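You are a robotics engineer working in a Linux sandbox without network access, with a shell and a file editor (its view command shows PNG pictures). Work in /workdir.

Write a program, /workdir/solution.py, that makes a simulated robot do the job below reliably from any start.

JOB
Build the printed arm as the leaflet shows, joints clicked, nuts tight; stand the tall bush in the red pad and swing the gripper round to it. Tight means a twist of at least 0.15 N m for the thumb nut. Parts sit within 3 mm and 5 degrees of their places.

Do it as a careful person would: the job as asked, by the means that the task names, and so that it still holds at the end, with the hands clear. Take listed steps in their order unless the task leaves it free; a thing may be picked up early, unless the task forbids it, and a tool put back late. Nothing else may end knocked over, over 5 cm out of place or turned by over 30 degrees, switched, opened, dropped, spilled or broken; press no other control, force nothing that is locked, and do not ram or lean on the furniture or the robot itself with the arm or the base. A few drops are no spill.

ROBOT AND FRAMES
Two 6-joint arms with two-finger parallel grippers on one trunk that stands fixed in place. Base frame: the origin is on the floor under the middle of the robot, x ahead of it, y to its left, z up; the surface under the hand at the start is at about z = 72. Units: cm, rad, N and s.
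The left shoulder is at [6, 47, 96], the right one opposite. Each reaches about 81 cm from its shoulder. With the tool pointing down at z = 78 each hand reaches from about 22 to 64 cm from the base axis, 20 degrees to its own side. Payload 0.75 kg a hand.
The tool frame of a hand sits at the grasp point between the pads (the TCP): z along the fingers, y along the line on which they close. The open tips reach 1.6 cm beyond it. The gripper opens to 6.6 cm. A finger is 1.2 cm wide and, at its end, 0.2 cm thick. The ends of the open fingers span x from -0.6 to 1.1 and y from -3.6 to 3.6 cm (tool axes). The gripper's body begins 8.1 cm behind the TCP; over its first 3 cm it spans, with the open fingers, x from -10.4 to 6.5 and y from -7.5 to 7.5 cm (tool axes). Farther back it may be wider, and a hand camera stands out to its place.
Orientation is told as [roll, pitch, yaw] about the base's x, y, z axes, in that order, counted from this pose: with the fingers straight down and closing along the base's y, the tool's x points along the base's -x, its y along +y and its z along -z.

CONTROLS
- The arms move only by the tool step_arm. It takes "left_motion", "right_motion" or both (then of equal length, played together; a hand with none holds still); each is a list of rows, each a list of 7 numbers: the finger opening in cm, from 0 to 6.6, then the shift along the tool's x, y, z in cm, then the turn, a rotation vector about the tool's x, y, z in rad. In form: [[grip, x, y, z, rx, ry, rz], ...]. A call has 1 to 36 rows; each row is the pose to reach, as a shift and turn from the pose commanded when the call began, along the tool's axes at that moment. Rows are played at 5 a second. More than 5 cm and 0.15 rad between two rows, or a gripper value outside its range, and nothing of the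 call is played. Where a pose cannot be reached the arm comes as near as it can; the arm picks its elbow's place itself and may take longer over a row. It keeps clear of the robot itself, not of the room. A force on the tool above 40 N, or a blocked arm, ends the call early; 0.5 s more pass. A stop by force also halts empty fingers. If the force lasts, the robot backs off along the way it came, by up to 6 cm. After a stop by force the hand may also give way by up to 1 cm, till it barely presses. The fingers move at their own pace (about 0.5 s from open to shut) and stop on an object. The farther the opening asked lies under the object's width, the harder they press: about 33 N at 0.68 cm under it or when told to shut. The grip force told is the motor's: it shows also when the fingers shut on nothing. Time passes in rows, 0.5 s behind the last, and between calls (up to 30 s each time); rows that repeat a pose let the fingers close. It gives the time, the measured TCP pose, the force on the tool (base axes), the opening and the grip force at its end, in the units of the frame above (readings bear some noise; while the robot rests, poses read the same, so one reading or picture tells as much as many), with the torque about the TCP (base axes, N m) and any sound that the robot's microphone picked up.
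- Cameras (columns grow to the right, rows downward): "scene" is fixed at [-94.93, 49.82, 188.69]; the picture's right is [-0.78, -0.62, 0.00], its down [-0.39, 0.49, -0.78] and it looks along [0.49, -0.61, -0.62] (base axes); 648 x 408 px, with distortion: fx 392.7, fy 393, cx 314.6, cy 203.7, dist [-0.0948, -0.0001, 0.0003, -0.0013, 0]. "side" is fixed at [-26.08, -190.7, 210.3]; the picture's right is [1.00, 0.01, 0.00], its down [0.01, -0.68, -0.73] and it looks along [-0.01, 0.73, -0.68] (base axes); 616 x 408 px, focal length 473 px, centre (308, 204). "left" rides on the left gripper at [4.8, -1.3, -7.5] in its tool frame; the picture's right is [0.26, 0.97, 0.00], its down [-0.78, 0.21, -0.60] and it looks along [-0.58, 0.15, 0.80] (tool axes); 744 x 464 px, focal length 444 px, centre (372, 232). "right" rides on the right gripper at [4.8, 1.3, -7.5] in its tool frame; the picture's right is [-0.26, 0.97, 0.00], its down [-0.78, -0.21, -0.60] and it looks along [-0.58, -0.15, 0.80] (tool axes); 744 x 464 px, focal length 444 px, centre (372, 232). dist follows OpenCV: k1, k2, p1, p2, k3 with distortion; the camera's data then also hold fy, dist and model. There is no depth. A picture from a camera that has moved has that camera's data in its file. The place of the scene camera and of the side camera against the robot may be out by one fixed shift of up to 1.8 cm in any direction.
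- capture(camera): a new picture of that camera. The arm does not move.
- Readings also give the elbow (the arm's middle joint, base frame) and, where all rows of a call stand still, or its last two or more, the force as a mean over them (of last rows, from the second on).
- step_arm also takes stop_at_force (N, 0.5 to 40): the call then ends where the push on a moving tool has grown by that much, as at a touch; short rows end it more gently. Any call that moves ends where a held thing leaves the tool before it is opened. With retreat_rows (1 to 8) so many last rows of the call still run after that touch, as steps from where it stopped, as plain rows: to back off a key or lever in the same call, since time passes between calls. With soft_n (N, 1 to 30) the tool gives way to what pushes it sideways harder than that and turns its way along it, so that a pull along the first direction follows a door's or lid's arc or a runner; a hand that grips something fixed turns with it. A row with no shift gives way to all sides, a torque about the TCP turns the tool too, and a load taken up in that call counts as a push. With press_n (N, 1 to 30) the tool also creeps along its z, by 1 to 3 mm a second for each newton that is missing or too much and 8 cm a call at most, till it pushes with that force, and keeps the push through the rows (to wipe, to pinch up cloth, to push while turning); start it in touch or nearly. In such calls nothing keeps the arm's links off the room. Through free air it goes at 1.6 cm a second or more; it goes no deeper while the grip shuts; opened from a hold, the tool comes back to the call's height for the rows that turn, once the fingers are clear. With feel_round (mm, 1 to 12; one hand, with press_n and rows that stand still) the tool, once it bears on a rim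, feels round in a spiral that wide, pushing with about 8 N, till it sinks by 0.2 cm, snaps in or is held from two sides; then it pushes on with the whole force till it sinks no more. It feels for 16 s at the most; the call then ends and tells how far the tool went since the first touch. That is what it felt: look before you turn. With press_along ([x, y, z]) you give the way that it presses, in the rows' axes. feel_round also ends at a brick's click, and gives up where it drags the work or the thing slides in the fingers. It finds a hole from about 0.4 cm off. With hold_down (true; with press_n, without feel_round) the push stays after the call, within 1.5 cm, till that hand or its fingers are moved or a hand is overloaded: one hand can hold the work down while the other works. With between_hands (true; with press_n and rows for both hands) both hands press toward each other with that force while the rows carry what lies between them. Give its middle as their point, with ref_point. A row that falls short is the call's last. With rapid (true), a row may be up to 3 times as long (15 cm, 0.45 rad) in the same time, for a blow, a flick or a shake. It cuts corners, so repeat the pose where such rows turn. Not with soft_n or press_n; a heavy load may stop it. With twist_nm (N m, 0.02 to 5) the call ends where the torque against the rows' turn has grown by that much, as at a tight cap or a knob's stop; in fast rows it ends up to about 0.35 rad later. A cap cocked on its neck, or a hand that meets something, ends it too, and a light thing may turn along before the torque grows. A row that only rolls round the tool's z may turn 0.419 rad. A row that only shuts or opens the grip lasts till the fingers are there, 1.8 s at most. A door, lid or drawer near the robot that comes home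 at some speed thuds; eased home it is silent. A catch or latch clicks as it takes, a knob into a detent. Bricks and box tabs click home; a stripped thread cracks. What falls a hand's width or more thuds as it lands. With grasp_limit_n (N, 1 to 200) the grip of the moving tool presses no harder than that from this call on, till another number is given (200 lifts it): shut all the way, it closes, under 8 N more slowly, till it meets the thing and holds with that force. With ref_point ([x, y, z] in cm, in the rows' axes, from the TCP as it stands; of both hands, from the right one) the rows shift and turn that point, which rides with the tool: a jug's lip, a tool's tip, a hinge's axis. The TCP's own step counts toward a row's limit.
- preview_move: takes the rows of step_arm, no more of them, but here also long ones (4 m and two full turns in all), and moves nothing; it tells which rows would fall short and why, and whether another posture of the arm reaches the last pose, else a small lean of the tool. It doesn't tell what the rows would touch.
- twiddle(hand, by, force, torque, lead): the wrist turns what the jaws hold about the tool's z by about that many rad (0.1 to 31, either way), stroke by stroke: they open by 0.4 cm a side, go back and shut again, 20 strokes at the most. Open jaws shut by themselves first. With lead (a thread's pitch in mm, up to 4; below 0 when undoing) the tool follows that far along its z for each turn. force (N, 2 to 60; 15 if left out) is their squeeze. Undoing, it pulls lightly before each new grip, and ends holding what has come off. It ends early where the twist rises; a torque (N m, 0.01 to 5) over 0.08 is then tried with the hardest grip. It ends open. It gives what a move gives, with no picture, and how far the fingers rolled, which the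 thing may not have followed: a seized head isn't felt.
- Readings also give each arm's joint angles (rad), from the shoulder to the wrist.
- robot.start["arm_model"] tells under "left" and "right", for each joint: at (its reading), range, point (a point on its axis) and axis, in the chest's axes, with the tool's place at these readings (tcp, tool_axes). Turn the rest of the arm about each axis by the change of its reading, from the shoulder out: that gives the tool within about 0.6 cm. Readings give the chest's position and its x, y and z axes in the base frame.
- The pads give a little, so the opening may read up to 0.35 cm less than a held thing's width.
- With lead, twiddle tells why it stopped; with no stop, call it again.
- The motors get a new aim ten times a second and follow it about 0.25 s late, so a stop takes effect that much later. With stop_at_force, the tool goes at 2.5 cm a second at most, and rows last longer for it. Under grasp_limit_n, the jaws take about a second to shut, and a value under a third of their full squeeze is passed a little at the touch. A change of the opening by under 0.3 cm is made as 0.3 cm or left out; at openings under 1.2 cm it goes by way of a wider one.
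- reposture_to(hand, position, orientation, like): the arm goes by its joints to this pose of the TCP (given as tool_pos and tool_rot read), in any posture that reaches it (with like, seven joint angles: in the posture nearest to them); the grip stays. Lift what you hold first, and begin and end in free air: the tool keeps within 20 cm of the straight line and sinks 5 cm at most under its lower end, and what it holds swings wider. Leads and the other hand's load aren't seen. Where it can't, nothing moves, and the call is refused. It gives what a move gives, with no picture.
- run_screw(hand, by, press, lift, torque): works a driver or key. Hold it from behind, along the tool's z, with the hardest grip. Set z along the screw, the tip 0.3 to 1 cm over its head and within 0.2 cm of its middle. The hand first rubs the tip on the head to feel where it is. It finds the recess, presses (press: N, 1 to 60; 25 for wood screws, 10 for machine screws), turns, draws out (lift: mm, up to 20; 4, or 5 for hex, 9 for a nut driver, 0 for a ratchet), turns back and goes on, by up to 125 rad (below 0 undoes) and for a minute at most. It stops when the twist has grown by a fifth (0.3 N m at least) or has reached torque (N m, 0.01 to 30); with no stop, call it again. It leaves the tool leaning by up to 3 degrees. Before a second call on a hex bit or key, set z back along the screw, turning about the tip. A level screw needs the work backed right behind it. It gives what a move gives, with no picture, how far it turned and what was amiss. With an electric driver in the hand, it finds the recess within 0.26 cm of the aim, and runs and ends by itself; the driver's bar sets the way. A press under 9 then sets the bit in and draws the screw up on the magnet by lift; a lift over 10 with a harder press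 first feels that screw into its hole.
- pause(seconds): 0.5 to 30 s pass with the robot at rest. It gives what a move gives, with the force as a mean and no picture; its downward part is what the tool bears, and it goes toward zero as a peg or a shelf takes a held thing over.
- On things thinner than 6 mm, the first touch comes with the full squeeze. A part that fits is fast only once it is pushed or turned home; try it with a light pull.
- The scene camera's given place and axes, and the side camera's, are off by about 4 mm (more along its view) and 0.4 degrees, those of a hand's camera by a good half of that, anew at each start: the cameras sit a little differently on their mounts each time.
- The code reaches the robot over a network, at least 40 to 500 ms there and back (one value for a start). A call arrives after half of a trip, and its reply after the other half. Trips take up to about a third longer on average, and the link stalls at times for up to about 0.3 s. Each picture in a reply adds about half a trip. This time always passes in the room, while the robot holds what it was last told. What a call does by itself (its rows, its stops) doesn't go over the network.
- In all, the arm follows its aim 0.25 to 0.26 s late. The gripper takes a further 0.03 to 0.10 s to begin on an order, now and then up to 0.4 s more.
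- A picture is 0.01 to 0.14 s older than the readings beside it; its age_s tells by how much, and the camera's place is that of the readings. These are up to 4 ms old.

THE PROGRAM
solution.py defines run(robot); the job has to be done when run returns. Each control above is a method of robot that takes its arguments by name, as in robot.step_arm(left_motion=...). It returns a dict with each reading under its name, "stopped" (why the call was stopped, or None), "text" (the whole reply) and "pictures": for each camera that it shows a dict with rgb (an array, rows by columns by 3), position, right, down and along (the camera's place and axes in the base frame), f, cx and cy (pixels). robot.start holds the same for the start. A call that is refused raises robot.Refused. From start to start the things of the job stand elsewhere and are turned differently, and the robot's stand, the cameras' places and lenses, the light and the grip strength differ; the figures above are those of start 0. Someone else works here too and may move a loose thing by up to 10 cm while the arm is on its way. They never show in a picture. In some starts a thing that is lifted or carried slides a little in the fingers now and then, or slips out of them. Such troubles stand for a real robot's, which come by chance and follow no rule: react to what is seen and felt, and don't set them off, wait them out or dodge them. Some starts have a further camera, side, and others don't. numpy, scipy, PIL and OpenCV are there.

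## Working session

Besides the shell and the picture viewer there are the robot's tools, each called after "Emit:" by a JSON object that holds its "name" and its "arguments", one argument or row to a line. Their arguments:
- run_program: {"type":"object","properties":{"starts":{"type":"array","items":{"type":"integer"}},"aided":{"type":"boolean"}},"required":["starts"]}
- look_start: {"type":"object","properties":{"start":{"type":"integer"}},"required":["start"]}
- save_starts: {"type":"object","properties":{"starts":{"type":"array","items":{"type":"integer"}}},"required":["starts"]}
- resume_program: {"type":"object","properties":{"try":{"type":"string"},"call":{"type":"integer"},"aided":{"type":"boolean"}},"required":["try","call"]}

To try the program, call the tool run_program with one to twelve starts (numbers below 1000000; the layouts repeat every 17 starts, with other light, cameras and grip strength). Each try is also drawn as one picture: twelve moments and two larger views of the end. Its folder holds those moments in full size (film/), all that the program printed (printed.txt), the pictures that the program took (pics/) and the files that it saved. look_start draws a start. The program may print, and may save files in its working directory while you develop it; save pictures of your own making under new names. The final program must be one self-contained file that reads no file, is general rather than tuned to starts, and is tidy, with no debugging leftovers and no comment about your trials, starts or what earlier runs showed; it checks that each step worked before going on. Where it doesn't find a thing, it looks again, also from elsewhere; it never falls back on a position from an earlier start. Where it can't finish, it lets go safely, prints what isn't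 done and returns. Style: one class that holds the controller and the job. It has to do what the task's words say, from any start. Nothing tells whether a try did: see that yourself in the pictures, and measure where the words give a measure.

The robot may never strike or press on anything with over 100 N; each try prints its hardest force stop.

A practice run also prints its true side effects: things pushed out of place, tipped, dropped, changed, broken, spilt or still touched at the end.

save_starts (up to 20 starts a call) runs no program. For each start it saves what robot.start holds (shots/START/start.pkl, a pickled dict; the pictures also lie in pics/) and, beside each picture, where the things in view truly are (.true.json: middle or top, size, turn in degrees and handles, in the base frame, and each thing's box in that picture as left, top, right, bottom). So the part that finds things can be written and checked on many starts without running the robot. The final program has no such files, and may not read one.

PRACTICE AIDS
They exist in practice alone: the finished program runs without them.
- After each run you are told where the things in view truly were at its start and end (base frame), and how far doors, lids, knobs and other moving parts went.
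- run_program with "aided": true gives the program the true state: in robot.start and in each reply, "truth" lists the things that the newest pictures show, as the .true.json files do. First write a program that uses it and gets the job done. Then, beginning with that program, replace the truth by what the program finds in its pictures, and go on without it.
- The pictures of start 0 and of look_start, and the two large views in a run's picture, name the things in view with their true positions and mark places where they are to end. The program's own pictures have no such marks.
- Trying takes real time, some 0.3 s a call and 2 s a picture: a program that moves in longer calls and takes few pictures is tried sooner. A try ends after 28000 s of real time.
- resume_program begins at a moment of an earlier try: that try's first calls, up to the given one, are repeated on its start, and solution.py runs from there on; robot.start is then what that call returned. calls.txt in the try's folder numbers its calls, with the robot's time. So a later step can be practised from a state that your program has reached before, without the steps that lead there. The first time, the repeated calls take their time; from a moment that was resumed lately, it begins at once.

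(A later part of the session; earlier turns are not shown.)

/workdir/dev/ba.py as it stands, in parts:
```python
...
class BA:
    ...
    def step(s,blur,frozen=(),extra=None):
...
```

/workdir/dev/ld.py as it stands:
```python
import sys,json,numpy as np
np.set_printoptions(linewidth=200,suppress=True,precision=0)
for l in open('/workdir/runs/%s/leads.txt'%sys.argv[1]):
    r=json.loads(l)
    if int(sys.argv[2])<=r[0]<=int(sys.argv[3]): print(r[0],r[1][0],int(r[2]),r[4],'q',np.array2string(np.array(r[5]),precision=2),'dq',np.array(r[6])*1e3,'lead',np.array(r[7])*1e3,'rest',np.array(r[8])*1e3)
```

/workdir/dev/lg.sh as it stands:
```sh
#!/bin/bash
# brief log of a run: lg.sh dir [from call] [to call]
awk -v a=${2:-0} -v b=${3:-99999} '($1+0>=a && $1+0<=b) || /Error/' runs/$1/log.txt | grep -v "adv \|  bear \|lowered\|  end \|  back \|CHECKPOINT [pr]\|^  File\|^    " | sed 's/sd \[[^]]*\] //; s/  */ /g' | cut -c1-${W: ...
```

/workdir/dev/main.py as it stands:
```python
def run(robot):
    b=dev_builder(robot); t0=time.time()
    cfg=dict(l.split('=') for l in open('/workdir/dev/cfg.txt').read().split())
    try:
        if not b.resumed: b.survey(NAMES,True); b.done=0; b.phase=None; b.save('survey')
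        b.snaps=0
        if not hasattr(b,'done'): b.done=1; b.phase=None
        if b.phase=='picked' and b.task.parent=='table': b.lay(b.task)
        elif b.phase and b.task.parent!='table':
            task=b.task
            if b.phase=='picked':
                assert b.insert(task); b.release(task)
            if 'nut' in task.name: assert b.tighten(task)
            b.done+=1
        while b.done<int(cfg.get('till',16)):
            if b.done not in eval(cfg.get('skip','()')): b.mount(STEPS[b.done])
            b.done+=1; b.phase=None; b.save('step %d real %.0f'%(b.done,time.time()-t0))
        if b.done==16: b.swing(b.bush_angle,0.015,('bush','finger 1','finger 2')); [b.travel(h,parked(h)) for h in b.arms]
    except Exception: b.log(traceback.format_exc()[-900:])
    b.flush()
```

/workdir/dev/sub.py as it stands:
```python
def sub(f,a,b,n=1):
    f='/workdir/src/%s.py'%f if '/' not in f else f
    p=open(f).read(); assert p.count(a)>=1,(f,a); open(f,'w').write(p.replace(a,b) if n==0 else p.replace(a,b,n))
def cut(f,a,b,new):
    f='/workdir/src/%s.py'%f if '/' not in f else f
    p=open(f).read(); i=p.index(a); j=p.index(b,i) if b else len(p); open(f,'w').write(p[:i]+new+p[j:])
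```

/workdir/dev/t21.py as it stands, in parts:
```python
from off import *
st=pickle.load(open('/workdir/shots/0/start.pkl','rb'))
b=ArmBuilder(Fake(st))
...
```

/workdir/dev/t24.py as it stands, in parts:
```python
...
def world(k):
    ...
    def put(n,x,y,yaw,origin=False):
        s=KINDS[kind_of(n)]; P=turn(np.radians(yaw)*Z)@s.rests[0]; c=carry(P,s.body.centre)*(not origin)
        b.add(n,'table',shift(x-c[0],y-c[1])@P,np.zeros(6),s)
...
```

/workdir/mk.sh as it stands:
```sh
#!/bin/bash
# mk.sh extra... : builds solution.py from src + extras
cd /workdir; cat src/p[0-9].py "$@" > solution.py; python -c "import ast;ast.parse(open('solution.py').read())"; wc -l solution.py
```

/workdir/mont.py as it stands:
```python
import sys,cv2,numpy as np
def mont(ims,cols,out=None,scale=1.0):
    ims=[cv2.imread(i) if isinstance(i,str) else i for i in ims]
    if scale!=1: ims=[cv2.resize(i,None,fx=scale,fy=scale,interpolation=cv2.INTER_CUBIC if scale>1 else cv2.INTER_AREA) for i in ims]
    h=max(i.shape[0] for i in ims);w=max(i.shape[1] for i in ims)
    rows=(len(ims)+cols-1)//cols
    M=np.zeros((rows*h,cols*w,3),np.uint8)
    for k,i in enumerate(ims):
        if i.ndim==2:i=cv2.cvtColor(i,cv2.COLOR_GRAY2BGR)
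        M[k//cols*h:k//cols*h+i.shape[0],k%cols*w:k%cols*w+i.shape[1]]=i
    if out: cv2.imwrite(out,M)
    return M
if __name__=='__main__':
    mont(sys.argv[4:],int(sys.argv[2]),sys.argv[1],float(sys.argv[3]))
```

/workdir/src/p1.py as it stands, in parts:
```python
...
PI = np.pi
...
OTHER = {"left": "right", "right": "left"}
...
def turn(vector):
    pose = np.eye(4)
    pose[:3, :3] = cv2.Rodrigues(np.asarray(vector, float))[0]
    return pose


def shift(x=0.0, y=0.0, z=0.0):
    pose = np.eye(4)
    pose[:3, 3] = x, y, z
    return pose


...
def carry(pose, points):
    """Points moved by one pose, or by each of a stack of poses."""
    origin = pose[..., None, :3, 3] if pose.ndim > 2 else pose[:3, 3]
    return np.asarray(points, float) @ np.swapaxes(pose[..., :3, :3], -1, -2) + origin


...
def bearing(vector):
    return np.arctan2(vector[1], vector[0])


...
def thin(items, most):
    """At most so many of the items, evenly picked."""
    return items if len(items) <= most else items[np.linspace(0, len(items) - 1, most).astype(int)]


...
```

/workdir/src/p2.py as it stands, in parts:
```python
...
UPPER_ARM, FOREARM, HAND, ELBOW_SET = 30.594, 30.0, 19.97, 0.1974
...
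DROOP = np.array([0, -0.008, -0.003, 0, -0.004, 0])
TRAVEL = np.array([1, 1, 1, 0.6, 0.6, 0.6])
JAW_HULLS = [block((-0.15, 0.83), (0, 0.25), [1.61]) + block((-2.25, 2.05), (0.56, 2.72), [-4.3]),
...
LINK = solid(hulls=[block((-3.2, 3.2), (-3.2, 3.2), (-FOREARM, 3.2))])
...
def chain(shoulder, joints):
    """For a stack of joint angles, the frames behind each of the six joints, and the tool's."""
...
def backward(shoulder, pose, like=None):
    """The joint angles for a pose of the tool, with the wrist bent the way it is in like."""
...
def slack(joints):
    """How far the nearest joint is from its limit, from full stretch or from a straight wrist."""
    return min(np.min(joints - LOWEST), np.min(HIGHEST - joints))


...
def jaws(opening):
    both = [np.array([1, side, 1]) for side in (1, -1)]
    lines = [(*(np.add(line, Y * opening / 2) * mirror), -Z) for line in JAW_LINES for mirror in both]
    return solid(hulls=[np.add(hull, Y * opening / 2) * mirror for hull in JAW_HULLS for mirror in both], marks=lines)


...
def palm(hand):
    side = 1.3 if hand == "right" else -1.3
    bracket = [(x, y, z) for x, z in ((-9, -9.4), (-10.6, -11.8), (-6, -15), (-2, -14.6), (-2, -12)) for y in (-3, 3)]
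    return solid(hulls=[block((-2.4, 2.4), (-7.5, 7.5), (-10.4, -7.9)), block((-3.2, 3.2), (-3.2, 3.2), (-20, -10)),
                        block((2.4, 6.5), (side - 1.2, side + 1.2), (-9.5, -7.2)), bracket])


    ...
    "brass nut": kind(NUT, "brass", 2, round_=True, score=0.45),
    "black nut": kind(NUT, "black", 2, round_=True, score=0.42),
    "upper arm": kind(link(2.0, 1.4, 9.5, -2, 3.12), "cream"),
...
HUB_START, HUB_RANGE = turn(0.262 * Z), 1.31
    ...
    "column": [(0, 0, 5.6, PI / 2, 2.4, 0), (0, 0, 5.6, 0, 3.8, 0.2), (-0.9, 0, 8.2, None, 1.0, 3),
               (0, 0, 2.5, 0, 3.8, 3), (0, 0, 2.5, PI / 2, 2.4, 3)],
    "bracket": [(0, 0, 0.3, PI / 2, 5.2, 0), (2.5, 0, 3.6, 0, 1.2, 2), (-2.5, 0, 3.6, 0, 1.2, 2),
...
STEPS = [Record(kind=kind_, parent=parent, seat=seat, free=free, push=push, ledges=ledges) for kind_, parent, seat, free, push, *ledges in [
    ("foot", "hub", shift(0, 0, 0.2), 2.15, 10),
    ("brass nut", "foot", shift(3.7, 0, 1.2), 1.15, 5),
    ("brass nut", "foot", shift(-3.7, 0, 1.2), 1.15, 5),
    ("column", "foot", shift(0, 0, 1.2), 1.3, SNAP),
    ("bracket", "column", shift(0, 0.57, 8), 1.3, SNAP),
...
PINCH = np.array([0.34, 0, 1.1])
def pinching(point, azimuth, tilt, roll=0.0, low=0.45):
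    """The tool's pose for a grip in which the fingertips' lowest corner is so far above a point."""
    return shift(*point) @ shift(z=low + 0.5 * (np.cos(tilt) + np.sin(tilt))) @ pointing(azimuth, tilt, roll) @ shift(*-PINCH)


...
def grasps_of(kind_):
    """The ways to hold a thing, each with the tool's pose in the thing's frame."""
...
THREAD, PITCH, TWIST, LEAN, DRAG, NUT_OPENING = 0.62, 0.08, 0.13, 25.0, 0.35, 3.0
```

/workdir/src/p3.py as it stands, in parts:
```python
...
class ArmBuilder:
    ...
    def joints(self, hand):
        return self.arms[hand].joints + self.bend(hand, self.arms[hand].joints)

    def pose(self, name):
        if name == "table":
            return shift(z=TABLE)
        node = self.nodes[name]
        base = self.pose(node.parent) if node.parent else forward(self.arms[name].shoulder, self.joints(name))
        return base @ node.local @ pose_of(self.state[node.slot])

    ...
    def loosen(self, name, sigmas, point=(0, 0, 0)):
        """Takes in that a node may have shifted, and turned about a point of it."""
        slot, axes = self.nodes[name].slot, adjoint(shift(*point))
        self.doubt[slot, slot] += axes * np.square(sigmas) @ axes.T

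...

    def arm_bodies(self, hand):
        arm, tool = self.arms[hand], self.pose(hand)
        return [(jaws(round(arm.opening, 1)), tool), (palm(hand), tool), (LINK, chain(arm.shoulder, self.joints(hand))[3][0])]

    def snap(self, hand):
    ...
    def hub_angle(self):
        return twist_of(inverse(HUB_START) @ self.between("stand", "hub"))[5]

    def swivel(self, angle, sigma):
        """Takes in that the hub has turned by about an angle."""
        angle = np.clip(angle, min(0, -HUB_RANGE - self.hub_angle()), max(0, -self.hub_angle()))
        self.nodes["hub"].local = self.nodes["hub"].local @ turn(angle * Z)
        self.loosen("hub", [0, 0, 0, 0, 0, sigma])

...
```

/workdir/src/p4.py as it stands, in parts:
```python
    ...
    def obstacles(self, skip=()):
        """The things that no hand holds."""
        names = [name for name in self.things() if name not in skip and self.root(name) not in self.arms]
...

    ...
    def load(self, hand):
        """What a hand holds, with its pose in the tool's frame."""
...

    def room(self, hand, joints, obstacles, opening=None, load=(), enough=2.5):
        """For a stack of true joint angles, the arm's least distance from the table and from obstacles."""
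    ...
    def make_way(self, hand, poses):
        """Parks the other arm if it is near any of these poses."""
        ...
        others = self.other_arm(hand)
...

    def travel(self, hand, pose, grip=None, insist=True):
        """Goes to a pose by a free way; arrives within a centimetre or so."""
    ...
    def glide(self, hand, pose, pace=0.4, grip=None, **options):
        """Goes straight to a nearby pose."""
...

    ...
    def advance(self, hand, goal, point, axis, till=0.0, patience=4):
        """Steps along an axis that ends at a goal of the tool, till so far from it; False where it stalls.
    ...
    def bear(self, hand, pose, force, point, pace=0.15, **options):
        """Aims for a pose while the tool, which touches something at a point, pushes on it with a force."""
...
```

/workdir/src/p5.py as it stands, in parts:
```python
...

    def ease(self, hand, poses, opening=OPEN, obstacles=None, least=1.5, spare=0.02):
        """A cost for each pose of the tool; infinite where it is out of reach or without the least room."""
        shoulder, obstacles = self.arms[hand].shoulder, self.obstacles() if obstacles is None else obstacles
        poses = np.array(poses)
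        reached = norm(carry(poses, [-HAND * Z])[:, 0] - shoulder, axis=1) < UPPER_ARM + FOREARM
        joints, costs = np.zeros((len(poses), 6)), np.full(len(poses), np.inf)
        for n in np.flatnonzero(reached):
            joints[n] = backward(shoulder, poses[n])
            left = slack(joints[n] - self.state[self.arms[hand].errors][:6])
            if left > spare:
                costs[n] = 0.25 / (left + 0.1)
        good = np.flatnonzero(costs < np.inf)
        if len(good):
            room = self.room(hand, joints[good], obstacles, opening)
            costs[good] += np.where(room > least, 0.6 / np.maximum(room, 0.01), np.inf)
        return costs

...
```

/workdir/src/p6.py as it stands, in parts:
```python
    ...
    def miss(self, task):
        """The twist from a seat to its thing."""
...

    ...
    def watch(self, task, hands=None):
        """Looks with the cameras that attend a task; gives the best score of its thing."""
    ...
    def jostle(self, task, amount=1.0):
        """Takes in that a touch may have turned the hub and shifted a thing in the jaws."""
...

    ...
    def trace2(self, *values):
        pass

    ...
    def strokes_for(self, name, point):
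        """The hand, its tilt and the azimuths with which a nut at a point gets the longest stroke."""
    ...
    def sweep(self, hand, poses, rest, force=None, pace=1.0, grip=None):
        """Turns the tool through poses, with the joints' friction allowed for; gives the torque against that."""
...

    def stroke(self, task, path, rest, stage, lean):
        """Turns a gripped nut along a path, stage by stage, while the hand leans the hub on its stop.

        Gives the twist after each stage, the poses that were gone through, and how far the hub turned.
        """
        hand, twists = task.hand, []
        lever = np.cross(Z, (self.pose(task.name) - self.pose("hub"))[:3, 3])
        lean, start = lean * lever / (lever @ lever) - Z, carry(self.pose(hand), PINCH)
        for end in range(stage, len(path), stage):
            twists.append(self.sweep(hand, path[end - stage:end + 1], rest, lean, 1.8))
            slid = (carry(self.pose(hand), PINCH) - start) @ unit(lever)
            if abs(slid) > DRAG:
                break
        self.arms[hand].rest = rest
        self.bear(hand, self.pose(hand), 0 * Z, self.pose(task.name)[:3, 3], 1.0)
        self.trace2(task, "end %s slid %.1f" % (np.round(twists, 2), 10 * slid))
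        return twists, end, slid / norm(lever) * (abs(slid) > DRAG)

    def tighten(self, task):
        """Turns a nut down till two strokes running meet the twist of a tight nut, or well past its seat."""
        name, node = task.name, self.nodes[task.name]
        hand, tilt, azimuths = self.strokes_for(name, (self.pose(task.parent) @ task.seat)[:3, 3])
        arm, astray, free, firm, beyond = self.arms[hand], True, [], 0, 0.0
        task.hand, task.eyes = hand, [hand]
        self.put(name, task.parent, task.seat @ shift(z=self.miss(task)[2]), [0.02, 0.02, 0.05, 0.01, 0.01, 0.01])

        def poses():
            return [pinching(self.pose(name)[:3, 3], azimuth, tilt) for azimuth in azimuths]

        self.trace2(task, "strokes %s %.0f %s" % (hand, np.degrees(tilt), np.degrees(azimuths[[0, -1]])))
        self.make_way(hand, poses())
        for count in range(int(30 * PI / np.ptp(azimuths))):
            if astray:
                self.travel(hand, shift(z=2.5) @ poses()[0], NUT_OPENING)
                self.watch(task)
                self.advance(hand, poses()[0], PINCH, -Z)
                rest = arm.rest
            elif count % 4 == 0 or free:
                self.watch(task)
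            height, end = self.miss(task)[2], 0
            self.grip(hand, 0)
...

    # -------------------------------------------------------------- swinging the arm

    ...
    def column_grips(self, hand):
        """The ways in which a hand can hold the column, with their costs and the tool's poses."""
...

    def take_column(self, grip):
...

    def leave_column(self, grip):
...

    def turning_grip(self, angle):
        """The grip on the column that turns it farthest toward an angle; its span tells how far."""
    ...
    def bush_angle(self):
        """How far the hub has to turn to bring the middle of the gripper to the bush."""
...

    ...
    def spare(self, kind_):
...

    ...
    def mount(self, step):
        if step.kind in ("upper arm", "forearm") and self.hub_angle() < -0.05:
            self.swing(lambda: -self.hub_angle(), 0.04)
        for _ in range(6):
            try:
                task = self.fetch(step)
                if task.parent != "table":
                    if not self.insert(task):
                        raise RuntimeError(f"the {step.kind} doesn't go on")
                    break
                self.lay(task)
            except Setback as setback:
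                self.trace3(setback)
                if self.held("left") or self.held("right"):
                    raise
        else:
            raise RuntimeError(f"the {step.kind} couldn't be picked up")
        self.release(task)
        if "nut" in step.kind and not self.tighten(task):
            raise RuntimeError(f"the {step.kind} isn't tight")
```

```bash
cd /workdir/dev; cat > t41.py <<'E'
from t24 import *
b=world(7)
for s in STEPS:
    if b.spare(s.kind): b.put(b.spare(s.kind)[0],s.parent,s.seat,np.zeros(6))
print(b.pose('column')[:3,3])
for a in range(0,-50,-6):
    b.nodes['hub'].local=HUB_START@turn(np.radians(a)*Z)
    print(a,{(h[0],int(np.degrees(bearing(g.tool[:3,2])))) for h in b.arms for g in b.column_grips(h)})
b.nodes['hub'].local=HUB_START@turn(np.radians(-18)*Z)
for g in grasps_of('column'):
    T=b.pose('column')@g.pose
    if g.width>2 and g.tilt>1.2 and abs(bearing(T[:3,2]))<0.3: q=backward(b.arms['left'].shoulder,T); print(g.cost,g.roll,q,b.room('left',np.array([q]),b.obstacles(['column']),5.0))
E
python3 t41.py
```

```text
[57.5   0.5  85.35]
0 {('l', -74), ('r', 15)}
-6 {('l', -80), ('r', 9)}
-12 {('r', 3)}
-18 {('l', -2)}
-24 {('l', -8)}
-30 {('l', -14)}
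-36 {('l', -20)}
-42 {('l', -26)}
-48 {('l', -32)}
0.2 0 [-0.96  0.91  1.02  1.41  0.85 -1.75] [-0.58]
0.2 3.141592653589793 [-0.96  0.92  1.03  1.43  0.85  1.37] [-0.15]
0.2 0 [-0.97  0.95  1.07  1.7   0.91 -2.01] [-0.05]
0.2 3.141592653589793 [-0.98  0.96  1.08  1.71  0.92  1.12] [0.33]
3 0 [-0.96  0.96  1.02  1.47  0.84 -1.83] [0.52]
3 3.141592653589793 [-0.96  0.97  1.03  1.48  0.84  1.29] [0.68]
3 0 [-0.97  1.01  1.06  1.74  0.92 -2.07] [1.04]
3 3.141592653589793 [-0.98  1.02  1.06  1.75  0.92  1.05] [0.79]
```

```bash
cd /workdir/dev; python3 - <<'E'
from sub import *
sub('p2','''               (0, 0, 2.5, 0, 3.8, 3), (0, 0, 2.5, PI / 2, 2.4, 3)],''','''               (0, 0, 3.4, 0, 3.8, 3), (0, 0, 3.4, PI / 2, 2.4, 3)],''')
E
cat > t41.py <<'E'
from t24 import *
b=world(7)
for s in STEPS:
    if b.spare(s.kind): b.put(b.spare(s.kind)[0],s.parent,s.seat,np.zeros(6))
for a in range(0,-20,-3):
    b.nodes['hub'].local=HUB_START@turn(np.radians(a)*Z)
    print(a,{(h[0],int(np.degrees(bearing(g.tool[:3,2])))) for h in b.arms for g in b.column_grips(h)})
b.nodes['hub'].local=HUB_START@turn(np.radians(-12)*Z)
for g in grasps_of('column'):
    T=b.pose('column')@g.pose
    if g.width>2 and g.tilt>1.2 and abs(bearing(T[:3,2]))<0.3: q=backward(b.arms['left'].shoulder,T); print(g.cost,g.roll,q,b.room('left',np.array([q]),b.obstacles(['column']),5.0),norm(carry(T,-HAND*Z)-b.arms['left'].shoulder))
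E
python3 t41.py; grep -n "HAND\b" ../src/p2.py | head -3
```

```text
0 {('l', -74), ('r', 15)}
-3 {('l', -77), ('r', 12)}
-6 {('l', -80), ('r', 9)}
-9 {('l', -83), ('r', 6)}
-12 {('r', 3)}
-15 {('l', 0)}
-18 {('l', -2)}
0.2 0 [-0.98  0.99  0.86  1.33  0.98 -1.68] [-0.58] 57.293565627337
0.2 3.141592653589793 [-0.98  0.99  0.88  1.35  0.98  1.44] [-0.15] 57.14384665051998
0.2 0 [-1.    1.03  0.92  1.59  1.02 -1.9 ] [-0.05] 56.70193914623058
0.2 3.141592653589793 [-1.    1.03  0.92  1.6   1.03  1.22] [0.33] 56.652845801962464
3 0 [-0.98  1.03  0.87  1.36  0.97 -1.73] [0.51] 57.216458389215205
3 3.141592653589793 [-0.98  1.03  0.88  1.37  0.97  1.39] [0.74] 57.0911658547131
3 0 [-1.    1.07  0.91  1.61  1.02 -1.94] [1.33] 56.76348696337893
3 3.141592653589793 [-1.    1.08  0.91  1.62  1.03  1.18] [1.46] 56.740417971290995
3:UPPER_ARM, FOREARM, HAND, ELBOW_SET = 30.594, 30.0, 19.97, 0.1974
37:    return waist, upper, elbow, fore, wrist, hand, hand @ shift(z=HAND)
78:    x, y, z = pose[:3, 3] - HAND * pose[:3, 2] - shoulder
```

```bash
cd /workdir/dev; python3 - <<'E'
from sub import *
import pickle
st=pickle.load(open('/workdir/shots/0/start.pkl','rb')); m=st['arm_model']['left']
print([j['range'] for j in (m['joints'] if 'joints' in m else m)] if not isinstance(m,dict) or 'joints' in m else m.keys())
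sub('p5','''            left = slack(joints[n] - self.state[self.arms[hand].errors][:6])
            if left > spare:
                costs[n] = 0.25 / (left + 0.1)''','''            reading = joints[n] - self.state[self.arms[hand].errors][:6]
            if slack(reading) > 0.02 and slack(reading - spare * BENDS) > 0:
                costs[n] = 0.25 / (slack(reading) + 0.1)''')
sub('p5','least=1.5, spare=0.02):','least=1.5, spare=0.0):')
sub('p5','''"""A cost for each pose of the tool; infinite where it is out of reach or without the least room."""''','''"""A cost for each pose of the tool; infinite where it is out of reach, without the least room,
        or without so much bend to spare in elbow and wrist."""''')
sub('p2','TRAVEL = np.array','BENDS = np.array([0, 0, 1, 0, 1, 0])\nTRAVEL = np.array')
E
cat > t41.py <<'E'
from t24 import *
for k in (0,7,14):
    b=world(k)
    for s in STEPS:
        if b.spare(s.kind): b.put(b.spare(s.kind)[0],s.parent,s.seat,np.zeros(6))
    for i in range(4):
        a=b.bush_angle()
        if abs(a)<0.01: break
        g=b.turning_grip(a); print(k,np.degrees(a).round(),g.hand,g.grasp.width,np.degrees(g.grasp.tilt),g.grasp.roll,np.degrees(g.span),g.cost)
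        b.swivel(np.clip(a,-g.span,g.span),0)
E
python3 t41.py
```

```text
dict_keys(['at', 'range', 'point', 'axis', 'slides', 'tcp', 'tool_axes'])
0 -45.0 left 3.8 70.0 3.141592653589793 52.13915935690492 3.03497101083092
7 -45.0 right 3.8 70.0 3.141592653589793 20.053522829578814 1.702293513157117
7 -25.0 left 3.8 80.0 3.141592653589793 32.0856365273261 1.7781413315168262
14 -45.0 right 3.8 70.0 3.141592653589793 40.10704565915763 1.3283018174831334
14 -5.0 left 3.8 80.0 3.141592653589793 12.032113697747288 1.428576232938408
```

```bash
cd /workdir/dev; python3 - <<'E'
from sub import *
sub('p3','''    def arm_bodies(self, hand):
        arm, tool = self.arms[hand], self.pose(hand)
        return [(jaws(round(arm.opening, 1)), tool), (palm(hand), tool), (LINK, chain(arm.shoulder, self.joints(hand))[3][0])]
''','''    def arm_bodies(self, hand, tool=None):
        """The jaws, the palm and the forearm of a hand, as it stands or at another pose."""
        arm = self.arms[hand]
        tool, joints = (self.pose(hand), self.joints(hand)) if tool is None else (tool, backward(arm.shoulder, tool))
        return [(jaws(round(arm.opening, 1)), tool), (palm(hand), tool), (LINK, chain(arm.shoulder, joints)[3][0])]
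''')
E
cat > t41.py <<'E'
from t24 import *
for k in (0,7,14):
    b=world(k)
    for s in STEPS[:9]:
        if not b.spare(s.kind): continue
        n=b.spare(s.kind)[0]; b.put(n,s.parent,s.seat,np.zeros(6))
        if s.kind=='black nut':
            for h in b.arms: b.arms[h].opening=3
            p=b.pose(n)[:3,3]; hand,tilt,az=b.strokes_for(n,p); print(k,n,hand,np.degrees(tilt),np.degrees(az[[0,-1]]))
            for g in b.column_grips(OTHER[hand]):
                o=b.arm_bodies(OTHER[hand],g.tool); q=np.array([backward(b.arms[hand].shoulder,pinching(p,a,tilt)) for a in az])
                print('   ',g.grasp.cost,int(np.degrees(bearing(g.tool[:3,2]))),int(np.degrees(g.grasp.tilt)),int(g.grasp.roll),round(g.cost,1),b.room(hand,q,o,3.0,enough=4).round(1))
E
python3 t41.py
```

```text
0 black nut 1 right 54.0 [91.31 -4.69]
    0.2 15 80 3 4.3 [4.  4.  3.8 3.6 3.3 3.3 3.3 2.8 2.9 2.8 2.2 1.3 0.4 0.6 0.6 0.5 0.6]
    3 15 55 3 3.5 [2.4 2.4 2.4 2.2 1.8 1.7 1.8 1.8 1.2 0.4 0.4 0.3 0.4 0.4 0.6 0.6 0.8]
    3 15 62 0 3.2 [ 1.9  1.7  1.4  0.9  0.5  0.  -0.3 -0.8 -1.3 -1.5 -1.5 -1.9 -2.5 -2.4 -2.3 -2.4 -2.4]
    3 15 62 3 2.8 [3.2 3.2 3.2 2.8 2.7 2.8 2.8 2.4 1.5 1.8 1.8 1.9 2.  1.9 1.8 1.4 1.1]
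    3 15 70 0 3.0 [ 2.6  2.3  2.   1.5  1.   0.6  0.2 -0.  -0.2 -0.2 -1.  -1.8 -2.2 -2.  -2.  -2.1 -2.1]
    3 15 70 3 2.8 [3.9 3.9 4.  3.7 3.9 3.6 3.5 2.8 3.  3.1 2.4 1.6 1.5 1.4 1.1 1.  0.9]
    3 -74 70 0 2.3 [4.  4.  4.  4.  4.  4.  4.  4.  4.  4.  4.  4.  3.6 2.9 2.2 1.5 0.8]
    3 -74 70 3 1.5 [4. 4. 4. 4. 4. 4. 4. 4. 4. 4. 4. 4. 4. 4. 4. 4. 4.]
    3 -74 80 0 1.6 [4.  4.  4.  4.  4.  4.  4.  4.  4.  4.  4.  4.  4.  4.  3.8 2.9 2. ]
    3 -74 80 3 1.4 [4. 4. 4. 4. 4. 4. 4. 4. 4. 4. 4. 4. 4. 4. 4. 4. 4.]
0 black nut 2 left 54.0 [ 10.88 -97.12]
    0.2 15 80 3 2.6 [0.4 1.2 2.2 2.7 2.9 2.8 3.3 3.3 3.3 3.6 3.7 4.  4.  4.  4.  4.  4.  4.  4. ]
    3 15 55 3 2.3 [0.4 0.3 0.4 0.4 1.3 1.8 1.7 1.7 1.8 2.2 2.4 2.4 2.4 2.3 2.4 2.6 2.7 2.9 2.9]
    3 15 62 0 2.1 [-2.4 -1.9 -1.5 -1.5 -1.3 -0.8 -0.3  0.   0.5  0.9  1.4  1.7  1.9  2.3  2.6  2.8  2.9  3.   3.1]
    3 15 62 3 1.6 [2.  1.9 1.8 1.8 1.5 2.4 2.5 2.4 2.5 2.8 3.2 3.2 3.2 3.1 3.1 3.1 3.1 3.2 3.2]
    3 15 70 0 1.5 [-2.2 -1.8 -1.  -0.1 -0.2  0.   0.4  0.6  1.   1.5  2.   2.3  2.6  3.1  3.4  3.7  4.   4.   4. ]
    3 15 70 3 1.3 [1.6 1.8 2.4 3.  3.  3.1 3.5 3.5 3.5 3.8 4.  3.9 3.9 3.9 3.9 3.9 3.9 3.9 3.9]
    3 15 80 0 1.4 [-0.9 -1.  -0.6  0.2  1.   1.2  1.3  1.2  1.4  2.2  3.   3.6  4.   4.   4.   4.   4.   4.   4. ]
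    3 15 80 3 1.4 [2.1 2.  2.4 3.2 3.9 4.  4.  4.  4.  4.  4.  4.  4.  4.  4.  4.  4.  4.  4. ]
    3 105 70 0 4.2 [3.6 4.  4.  4.  4.  4.  4.  4.  4.  4.  4.  4.  4.  4.  4.  4.  4.  4.  4. ]
7 black nut 1 right 54.0 [70.5 10.5]
    3 -74 70 0 2.6 [4.  4.  4.  4.  4.  4.  4.  4.  4.  3.3 2.6]
    3 -74 70 3 1.7 [4. 4. 4. 4. 4. 4. 4. 4. 4. 4. 4.]
    3 -74 80 0 1.8 [4. 4. 4. 4. 4. 4. 4. 4. 4. 4. 4.]
    3 -74 80 3 1.7 [4. 4. 4. 4. 4. 4. 4. 4. 4. 4. 4.]
7 black nut 2 left 54.0 [  1.76 -82.24]
    0.2 15 80 3 2.7 [1.7 2.5 2.9 2.9 3.3 3.3 3.3 3.4 3.6 3.9 4.  4.  4.  4.  4. ]
    3 15 55 3 2.5 [0.3 0.3 0.8 1.7 1.7 1.6 1.7 2.  2.5 2.4 2.4 2.4 2.4 2.5 2.7]
    3 15 62 0 2.2 [-1.5 -1.6 -1.4 -1.1 -0.6 -0.3  0.3  0.8  1.1  1.5  1.8  2.1  2.5  2.7  2.8]
    3 15 62 3 1.7 [1.8 1.6 1.7 2.  2.5 2.5 2.6 2.5 3.1 3.2 3.2 3.1 3.1 3.1 3.1]
    3 15 70 0 1.7 [-1.4 -0.6 -0.1 -0.2  0.1  0.4  0.9  1.4  1.7  2.1  2.6  2.9  3.2  3.6  3.9]
    3 15 70 3 1.5 [1.9 2.7 3.1 2.8 3.2 3.5 3.5 3.8 3.8 3.9 3.9 3.9 3.9 3.9 3.9]
    3 15 80 0 1.6 [-1.  -0.1  0.7  1.1  1.1  1.3  1.   1.6  2.6  3.1  4.   4.   4.   4.   4. ]
    3 15 80 3 1.6 [2.2 2.8 3.6 4.  4.  4.  4.  4.  4.  4.  4.  4.  4.  4.  4. ]
14 black nut 1 right 54.0 [ 99.99 -20.01]
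    3 -74 70 0 2.5 [ 4.   4.   4.   4.   4.   4.   4.   4.   4.   4.   4.   4.   4.   4.   3.2  2.5  1.8  1.1  0.3 -0.2 -0.2]
    3 -74 70 3 1.6 [4. 4. 4. 4. 4. 4. 4. 4. 4. 4. 4. 4. 4. 4. 4. 4. 4. 4. 4. 4. 4.]
    3 -74 80 0 1.7 [4.  4.  4.  4.  4.  4.  4.  4.  4.  4.  4.  4.  4.  4.  4.  4.  3.3 2.4 2.2 1.8 1.8]
    3 -74 80 3 1.5 [4. 4. 4. 4. 4. 4. 4. 4. 4. 4. 4. 4. 4. 4. 4. 4. 4. 4. 4. 4. 4.]
14 black nut 2 right 46.0 [91.99 -4.01]
    3 -74 70 0 2.5 [ 2.7  2.5  2.4  2.1  2.2  1.9  2.   1.9  1.9  1.9  1.7  1.4  1.1  0.8  0.5  0.1 -0.3]
    3 -74 70 3 1.6 [3.1 3.  3.  2.9 2.9 2.8 2.6 2.3 2.2 2.1 2.1 2.  2.2 2.1 2.1 2.  2.1]
    3 -74 80 0 1.7 [4.  3.9 3.6 3.5 3.6 3.5 3.4 3.5 3.5 3.5 3.5 3.4 3.3 2.8 2.3 2.  2. ]
    3 -74 80 3 1.5 [4.  4.  4.  4.  4.  4.  4.  3.8 3.8 3.8 3.7 3.6 3.5 3.4 3.6 3.5 3.3]
```

```bash
cd /workdir/dev; cat > e.py <<'E'
from sub import *
cut('p6','    def stroke(self, task','    # -------------------------------------------------------------- swinging','''    def stroke(self, task, path, rest, stage, lean):
        """Turns a gripped nut along a path, stage by stage, while the hand leans the hub on its stop.

        Gives the twist after each stage, the poses that were gone through, and the angle about the
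        hub's axis by which the hand was carried off, if that ended the stroke.
        """
        hand, twists = task.hand, []
        lever = np.cross(Z, (self.pose(task.name) - self.pose("hub"))[:3, 3])
        lean, start = lean * lever / (lever @ lever) - Z, carry(self.pose(hand), PINCH)
        for end in range(stage, len(path), stage):
            twists.append(self.sweep(hand, path[end - stage:end + 1], rest, lean, 1.8))
            slid = carry(self.pose(hand), PINCH) - start
            if norm(slid[:2]) > DRAG:
                break
        self.arms[hand].rest = rest
        self.bear(hand, self.pose(hand), 0 * Z, self.pose(task.name)[:3, 3], 1.0)
        self.trace2(task, "end %s slid %s" % (np.round(twists, 2), (10 * slid).round(1)))
        return twists, end, slid @ lever / (lever @ lever) * (norm(slid[:2]) > DRAG)

    def steady(self, hand, poses):
        """Has a hand hold the column, clear of the poses that the other will go through; gives its grip."""
        others = [body for pose in thin(np.array(poses), 6) for body in self.arm_bodies(OTHER[hand], pose)]
        grips = self.column_grips(hand)
        for grip in grips:
            grip.cost += 6 / max(0.01, self.room(hand, backward(self.arms[hand].shoulder, grip.tool)[None], others, 4.0, enough=4)[0])
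        grip = min(grips, key=lambda grip: grip.cost, default=None)
        if grip and grip.cost < 10:
            self.take_column(grip)
            return grip

    def tighten(self, task):
        """Turns a nut down till two strokes running meet the twist of a tight nut, or well past its seat."""
        name, node = task.name, self.nodes[task.name]
        hand, tilt, azimuths = self.strokes_for(name, (self.pose(task.parent) @ task.seat)[:3, 3])
        arm, astray, free, firm, beyond = self.arms[hand], True, [], 0, 0.0
        task.hand, task.eyes = hand, [hand]
        self.put(name, task.parent, task.seat @ shift(z=self.miss(task)[2]), [0.02, 0.02, 0.05, 0.01, 0.01, 0.01])

        def poses():
            return [pinching(self.pose(name)[:3, 3], azimuth, tilt) for azimuth in azimuths]

        self.trace2(task, "strokes %s %.0f %s" % (hand, np.degrees(tilt), np.degrees(azimuths[[0, -1]])))
        self.make_way(hand, poses())
        helper = self.steady(OTHER[hand], poses()) if task.parent == "bracket" else None
        lean = 0 if helper else LEAN
        for count in range(int(30 * PI / np.ptp(azimuths))):
            if astray:
                self.travel(hand, shift(z=2.5) @ poses()[0], NUT_OPENING, insist=not helper)
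                self.watch(task)
                self.advance(hand, poses()[0], PINCH, -Z)
                rest = arm.rest
            elif count % 4 == 0 or free:
                self.watch(task)
            height, end = self.miss(task)[2], 0
            self.grip(hand, 0)
            if abs(arm.opening - 2.07) < 0.2:
                staged = bool(free) or height < 0.17
                twists, end, carried = self.stroke(task, poses(), rest, *((3, lean) if staged else (len(azimuths) - 1, lean / 3)))
                if staged and len(free) < 3:
                    free.append(np.mean(twists))
                hard = carried < 0 or carried and helper or staged and np.mean(twists) > np.mean(free) + TWIST
                firm = firm + 1 if hard and height < 0.08 else 0
                sunk = PITCH * (azimuths[0] - azimuths[end]) / 2 / PI
                beyond = beyond + sunk if height < 0.04 else 0
                node.local = node.local @ shift(z=-np.clip(height, 0, sunk))
                self.loosen(name, [0, 0, 0.01, 0, 0, 0])
                if staged:
                    self.grip(hand, NUT_OPENING)
                if carried and not helper:
                    self.swivel(carried, 0.4 * carried)
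                    self.watch(task)
            else:
                self.swivel(0, 0.1)
            self.jostle(task, 0.5)
            if firm == 2 or beyond > 1.5 * PITCH:
                break
            self.sweep(hand, poses()[end::-1], rest, None, 1.8, NUT_OPENING)
            rest = (rest + arm.rest) / 2
            off = carry(self.pose(hand), PINCH) - carry(poses()[0], PINCH)
            astray = norm(off) > 0.35 or not end
            self.trace2(task, "back %s firm %d" % ((10 * off).round(1), firm))
            if astray:
                self.glide(hand, shift(z=2) @ self.pose(hand))
        self.glide(hand, shift(z=3) @ self.pose(hand), grip=NUT_OPENING)
        if helper:
            self.leave_column(helper)
        self.loosen(name, [0, 0, 0.1, 0, 0, 0])
        self.watch(task)
        self.trace2(task, "looked")
        return (firm == 2 or beyond > 1.5 * PITCH) and self.miss(task)[2] < 0.12

''')
sub('p6','if step.kind in ("upper arm", "forearm") and self.hub_angle() < -0.05:','if step.kind in ("black nut", "upper arm", "forearm") and self.hub_angle() < -0.07:')
E
python3 e.py; cd ..; ./mk.sh dev/harness.py dev/main.py; cat dev/resume.txt
```

```text
2042 solution.py
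028_start12 1226
```

Emit:
{"name": "resume_program", "arguments": {
  "try": "028_start12",
  "call": 1226,
  "aided": true
}}

```text
start 12: the program ran to its end; ended at 2189 s after 172 calls; force stops 0; side effects: arm upper is still touched; picture: runs/031_start12/film.png
truly, at the start (base frame, cm): arm foot middle [45.9, 12.0, 73.2], turned -96.0 degrees; gear motor middle [43.7, 1.2, 73.9], turned -72.0 degrees; motor clamp middle [30.0, -4.6, 72.5], turned -85.0 degrees; tall bush middle [28.1, -15.2, 73.8], turned -85.0 degrees; arm column middle [66.2, 12.1, 76.6], turned -91.0 degrees; shoulder bracket middle [59.0, 25.7, 75.6], turned -88.0 degrees; upper arm middle [55.2, -26.8, 73.6], turned -89.0 degrees; forearm middle [49.1, -24.5, 73.2], turned -8.0 degrees; elbow cap middle [41.6, -10.1, 72.7], turned -117.0 degrees; gripper body middle [39.4, -18.0, 73.2], turned -93.0 degrees; gripper finger middle [40.1, -27.8, 72.6], turned -78.0 degrees; gripper finger middle [33.5, -34.1, 72.6], turned -65.0 degrees; thumb nut middle [33.2, 13.5, 72.7], turned -148.0 degrees; thumb nut middle [29.7, 6.8, 72.7], turned -179.0 degrees; thumb nut middle [40.5, 20.3, 72.7], turned -161.0 degrees; thumb nut middle [38.2, 8.4, 72.7], turned -165.0 degrees
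truly, at the end (base frame, cm): arm foot middle [52.5, 0.4, 85.4], turned -76.0 degrees; gear motor middle [53.7, 0.8, 97.0], turned -75.0 degrees; motor clamp middle [53.5, 0.6, 99.3], turned -75.0 degrees; tall bush middle [28.1, -15.2, 73.8], turned -85.0 degrees; arm column middle [52.5, 0.4, 90.0], turned -76.0 degrees; shoulder bracket middle [53.1, 0.6, 97.0], turned -75.0 degrees; upper arm middle [47.2, -5.2, 96.5], turned -77.0 degrees; forearm middle [49.1, -24.5, 73.2], turned -8.0 degrees; elbow cap middle [41.6, -10.1, 72.7], turned -117.0 degrees; gripper body middle [39.4, -18.0, 73.2], turned -93.0 degrees; gripper finger middle [40.1, -27.8, 72.6], turned -78.0 degrees; gripper finger middle [33.5, -34.1, 72.6], turned -65.0 degrees; thumb nut middle [53.4, -3.1, 86.1], turned -126.0 degrees; thumb nut middle [51.6, 4.1, 86.1], turned -136.0 degrees; thumb nut middle [54.1, -1.7, 100.5], turned 50.0 degrees; thumb nut middle [52.8, 3.1, 100.6], turned -23.0 degrees
```

```bash
cd /workdir; dev/lg.sh 031_start12
```

```text
1226 0 swing right 1.3 w2.4 t80 r3 span 36 go 39.0 [-0. -0. -0. 0. -0. -0.] 
1240 1989 swung 33.1 33.0 go 5.8 [-0. -0. 0. -0. -0. -0.1] 
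1242 1990 swung 3.1 3.2 go 3.5 [-0. -0. -0. -0. -0. -0.1] 
1246 1994 swing left 3.3 [-0.1 -0. -0. -0.1 -0. -0.2] 
1246 1994 swing right 1.4 w3.8 t70 r3 span 8 go 3.3 [ 0. 0. 0. 0. 0. -0.] 
1261 2019 swung 3.3 3.3 go 0.0 [-0. 0. -0.1 -0.1 0.1 -0. ] 
1265 2023 swing left 0.2 [-0.1 0. -0.1 -0.1 0.1 -0. ] 
1265 2023 plan upper arm to motor 3.1 right w4.0 t10 r0 
1278 2042 picked open 3.89 inhand [-0.5 0.1 1.1 0.1 0.2 0.9]
1289 2058 above [-0.3 -0.3 18.9 -0. 0.3 0.2] hub -0.4 [47.9, -5.3, 96.8] y-74.0 t87
1301 2072 looked [-5.5 -0.2 11. 0.3 1. -0.5] hub -0.7 [48.5, -4.5, 96.6] y-74.0 t88
1308 2080 above [ 1.7 0.8 19.3 -0. 1.9 -0.4] hub -0.8 [48.0, -5.4, 96.8] y-74.0 t88
1320 2094 looked [-5.7 -2.5 11.1 0.1 0.6 -0.3] hub -0.8 [48.5, -4.5, 96.4] y-75.0 t88
1326 2101 above [ 2.2 -1. 19.8 -0.2 1. 0.1] hub -0.8 [47.9, -5.4, 96.7] y-74.0 t88
1341 2120 looked [-5.7 -1. 11. 0.3 -0.2 -0.6] hub -1.2 [48.4, -4.4, 96.6] y-76.0 t88
1345 2124 above [ 8.5 3.6 15.7 0.6 -0.9 -0.2] hub -1.2 [48.3, -6.0, 97.1] y-77.0 t89
1356 2137 looked [-5.1 -1.8 11. -0.1 0.4 -0.1] hub -1.4 [48.4, -4.5, 96.5] y-76.0 t88
1365 2148 above [-0.2 0.5 18.6 0.3 0.3 -0.1] hub -1.4 [47.9, -5.1, 96.8] y-76.0 t88
1377 2162 looked [-4.3 -0.6 11.2 0.6 1. -0.4] hub -1.5 [48.5, -4.5, 96.6] y-75.0 t88
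1384 2170 above [ 3.3 1.4 18.9 0.2 1.4 0. ] hub -1.5 [48.0, -5.5, 96.9] y-75.0 t88
1396 2185 looked [-4.5 -2. 11.2 0. 0.7 -0.2] hub -1.7 [48.4, -4.5, 96.5] y-76.0 t88
1398 2189 Traceback (most recent call last):
RuntimeError: the upper arm doesn't go on
```

```bash
cd /workdir; awk '$1>=1278 && $1<=1321' runs/031_start12/log.txt | sed 's/  */ /g' | cut -c1-170; python3 dev/ld.py 031_start12 1289 1301
```

```text
1278 2042 picked open 3.89 inhand [-0.5 0.1 1.1 0.1 0.2 0.9]
1278 2042 CHECKPOINT picked upper arm
1282 2052 adv 32.9 [-0.73 2.89 1.28] rest [ -1. -5. -8. -10. 2. 8.]
1283 2054 adv 29.0 [ 0.16 -0.84 -1.53] rest [ 1. -8. -3. 2. 1. -1.]
1284 2056 adv 26.5 [-0.08 0.16 -0.66] rest [ 0. -7. -6. 5. -2. -1.]
1285 2057 adv 22.8 [ 0.07 -0.18 0.45] rest [ 1. -10. -3. 7. -3. -4.]
1286 2058 adv 20.0 [-0.17 0.65 0.12] rest [ 2. -9. -5. 10. -5. -11.]
1287 2058 adv 19.0 [ 0.16 -0.56 0.21] rest [ 1. -10. -3. 8. -2. -2.]
1289 2058 above [-0.3 -0.3 18.9 -0. 0.3 0.2] sd [1.1 0.4 0.4 0.4 0.4 0.5] hub -0.4 [47.9, -5.3, 96.8] y-74.0 t87
1289 2058 adv 18.9 [ 0.09 -0.27 0.26] rest [ 1. -10. -3. 8. -2. -2.]
1290 2060 adv 16.1 [ 0.03 -0.27 -0.96] rest [-0. -6. -1. -3. 4. 6.]
1291 2061 adv 12.3 [ 0.11 -0.26 0.88] rest [ -0. -11. 3. -6. 4. 5.]
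1292 2062 adv 11.4 [ 0.31 -1.08 0.24] rest [ -5. -7. -1. -12. 2. 7.]
1293 2063 adv 11.4 [ 0.99 -3.5 0.59] rest [-12. -7. -5. -8. -3. 2.]
1294 2065 adv 11.0 [ 1.31 -4.66 0.6 ] rest [-19. -9. -7. -2. -7. 0.]
1295 2066 adv 10.7 [ 1.62 -5.72 1.25] rest [-27. -9. -6. -5. -4. 7.]
1296 2067 adv 10.7 [ 1.6 -5.66 1.17] rest [-35. -10. -8. -6. -5. 7.]
1296 2067 lowered [-5.9 -1.1 10.7 -0.1 0.4 0. ] 
1297 2069 bear 2 [-6.8 -0.7 10.9 0.6 1.3 -0.2] F [-3. 4. -2.]
1298 2070 bear 5 [-6.5 -0.9 10.9 0.6 1.3 0.1] F [-6. 2. -4.]
1299 2072 bear 10 [-6.2 -0.8 11. 0.5 1.4 -0.4] F [-10. -2. 1.]
1301 2072 looked [-5.5 -0.2 11. 0.3 1. -0.5] sd [1.1 0.4 0.4 0.5 0.5 0.6] hub -0.7 [48.5, -4.5, 96.6] y-74.0 t88
1303 2076 adv 24.0 [0.1 0.13 2.86] rest [ -2. -18. -0. 3. -8. -2.]
1304 2078 adv 21.9 [-0.38 1.63 1.25] rest [ -3. -15. -2. -8. -5. 10.]
1305 2079 adv 20.0 [-0.33 1.42 0.98] rest [ -3. -14. -2. -12. -3. 12.]
1306 2080 adv 19.0 [-0.29 0.98 -0.61] rest [ 1. -14. -3. 3. -3. -5.]
1308 2080 above [ 1.7 0.8 19.3 -0. 1.9 -0.4] sd [1.1 0.3 0.4 0.4 0.5 0.6] hub -0.8 [48.0, -5.4, 96.8] y-74.0 t88
1308 2080 adv 19.3 [-0.46 1.58 -0.82] rest [ 1. -14. -3. 3. -3. -5.]
1309 2083 adv 17.1 [-0.05 -0.3 -2.9 ] rest [ 0. -8. -5. 9. -1. -7.]
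1310 2084 adv 14.1 [-0.02 -0.1 -0.99] rest [-0. -8. -4. 6. 0. -3.]
1311 2085 adv 11.4 [ 0.05 -0.24 -0.37] rest [-1. -7. -5. 6. -0. -5.]
1312 2086 adv 10.8 [ 0.3 -1.14 -0.03] rest [ -5. -4. -11. 6. -3. -6.]
1313 2087 adv 11.0 [ 1.89 -6.91 1.29] rest [-18. -9. -5. -2. -3. 2.]
1314 2088 adv 11.0 [ 1.98 -7.2 1.4 ] rest [-27. -11. -4. -2. -2. -2.]
1315 2090 adv 11.1 [ 1.96 -7.16 1.38] rest [-35. -13. -3. -0. -3. 1.]
1315 2090 lowered [-7.5 -1.2 11.1 0.3 0.4 0.3] 
1316 2091 bear 2 [-7.2 -2.1 11.2 0.4 1.1 0.4] F [ 1. 10. -4.]
1317 2092 bear 5 [-6.7 -2.5 11.3 0.3 1. 0.1] F [-3. 5. -6.]
1318 2094 bear 10 [-5.9 -2.7 11.3 0.2 0.9 0. ] F [-8. 2. -6.]
1320 2094 looked [-5.7 -2.5 11.1 0.1 0.6 -0.3] sd [1.1 0.4 0.4 0.4 0.5 0.6] hub -0.8 [48.5, -4.5, 96.4] y-75.0 t88
1290 r 0 2 q [ 1.06  0.58  1.72 -2.37  0.86  1.23] dq [ -2.   3. -14.  14.  -8. -10.] lead [-3.  6. -8. -2.  2.  5.] rest [-0. -6. -1. -3.  4.  6.]
1291 r 0 2 q [ 1.06  0.6   1.71 -2.38  0.86  1.24] dq [ -5.  13. -13.  -6.   0.   3.] lead [-3.  1. -4. -7.  2.  7.] rest [ -0. -11.   3.  -6.   4.   5.]
1292 r 0 2 q [ 1.06  0.6   1.7  -2.38  0.85  1.24] dq [-1.  1. -5. -1. -4. -1.] lead [ -8.   5.  -8. -13.   0.   9.] rest [ -5.  -7.  -1. -12.   2.   7.]
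1293 r 0 2 q [ 1.06  0.6   1.7  -2.39  0.85  1.24] dq [  1.   5.  -4. -10.   1.   5.] lead [-15.   5. -12. -10.  -5.   4.] rest [-12.  -7.  -5.  -8.  -3.   2.]
1294 r 0 3 q [ 1.06  0.61  1.69 -2.39  0.85  1.24] dq [ 0.  3. -4. -3.  0. -1.] lead [-22.   3. -14.  -1.  -9.  -2.] rest [-19.  -9.  -7.  -2.  -7.   0.]
1295 r 0 3 q [ 1.06  0.61  1.69 -2.39  0.85  1.23] dq [ 1.  0. -5.  8. -9. -9.] lead [-30.   3. -13.  -4.  -6.   5.] rest [-27.  -9.  -6.  -5.  -4.   7.]
1296 r 0 3 q [ 1.06  0.61  1.69 -2.38  0.85  1.23] dq [ 1.  1. -1.  2.  3.  4.] lead [-39.   2. -15.  -5.  -3.   9.] rest [-35. -10.  -8.  -6.  -5.   7.]
1297 r 1 4 q [ 1.05  0.61  1.7  -2.42  0.85  1.26] dq [ -5.   0.   8. -36.   4.  29.] lead [-28. -16.   5.  -1.  -2.   0.] rest [ -5.  -7.  -1. -12.   2.   7.]
1298 r 1 4 q [ 1.05  0.61  1.7  -2.42  0.85  1.26] dq [-1. -0.  1. -3.  0. -2.] lead [-41. -15.   2.   5.  -1.   3.] rest [ -5.  -7.  -1. -12.   2.   7.]
1299 r 1 5 q [ 1.05  0.61  1.7  -2.42  0.85  1.27] dq [-0. -1.  1. -1. -0. 10.] lead [-63. -13.  -4.   9.   0.  -7.] rest [ -5.  -7.  -1. -12.   2.   7.]
```

```bash
cd /workdir; ls runs/031_start12/ov | tr '\n' ' '; grep -E "^(1288|1289|1300|1301) " runs/031_start12/fits.txt; python3 mont.py v/a.png 2 0.55 runs/031_start12/ov/{1288,1289,1300,1301}.jpg
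```

```text
1229.jpg 1231.jpg 1239.jpg 1241.jpg 1243.jpg 1246.jpg 1250.jpg 1252.jpg 1260.jpg 1262.jpg 1265.jpg 1267.jpg 1269.jpg 1278.jpg 1280.jpg 1282.jpg 1288.jpg 1289.jpg 1300.jpg 1301.jpg 1307.jpg 1308.jpg 1319.jpg 1320.jpg 1325.jpg 1326.jpg 1340.jpg 1341.jpg 1344.jpg 1345.jpg 1355.jpg 1356.jpg 1364.jpg 1365.jpg 1376.jpg 1377.jpg 1383.jpg 1384.jpg 1395.jpg 1396.jpg 1288 right upper arm 0.66 n103 sc0.6 su0.9; bracket 0.63 n24 sc3.6 su1.8; column 0.75 n22 sc4.6 su1.0; black nut 1 0.90 n19 sc4.1 su0.7; brass nut 1 0.72 n24 sc5.6 su1.0
1289 left upper arm 0.57 n84 sc2.0 su0.6; motor 0.41 n57 sc1.0 su2.3; bracket 0.40 n107 sc0.5 su2.4; column 0.41 n52 sc0.5 su1.3; foot 0.29 n27 sc0.5 su1.0; clamp 0.38 n30 sc0.4 su1.5; black nut 2 0.73 n76 sc0.4 su0.6
1300 right upper arm 0.71 n103 sc2.0 su0.6; bracket 0.64 n21 sc4.2 su1.0; column 0.85 n18 sc5.0 su1.5; black nut 1 0.76 n25 sc4.4 su1.1
1301 left upper arm 0.60 n70 sc2.3 su0.6; motor 0.33 n56 sc1.1 su1.8; bracket 0.44 n110 sc0.8 su2.6; column 0.46 n52 sc0.5 su0.8; foot 0.33 n27 sc0.8 su1.0; clamp 0.25 n32 sc0.4 su1.1; black nut 2 0.73 n77 sc0.4 su1.2
```

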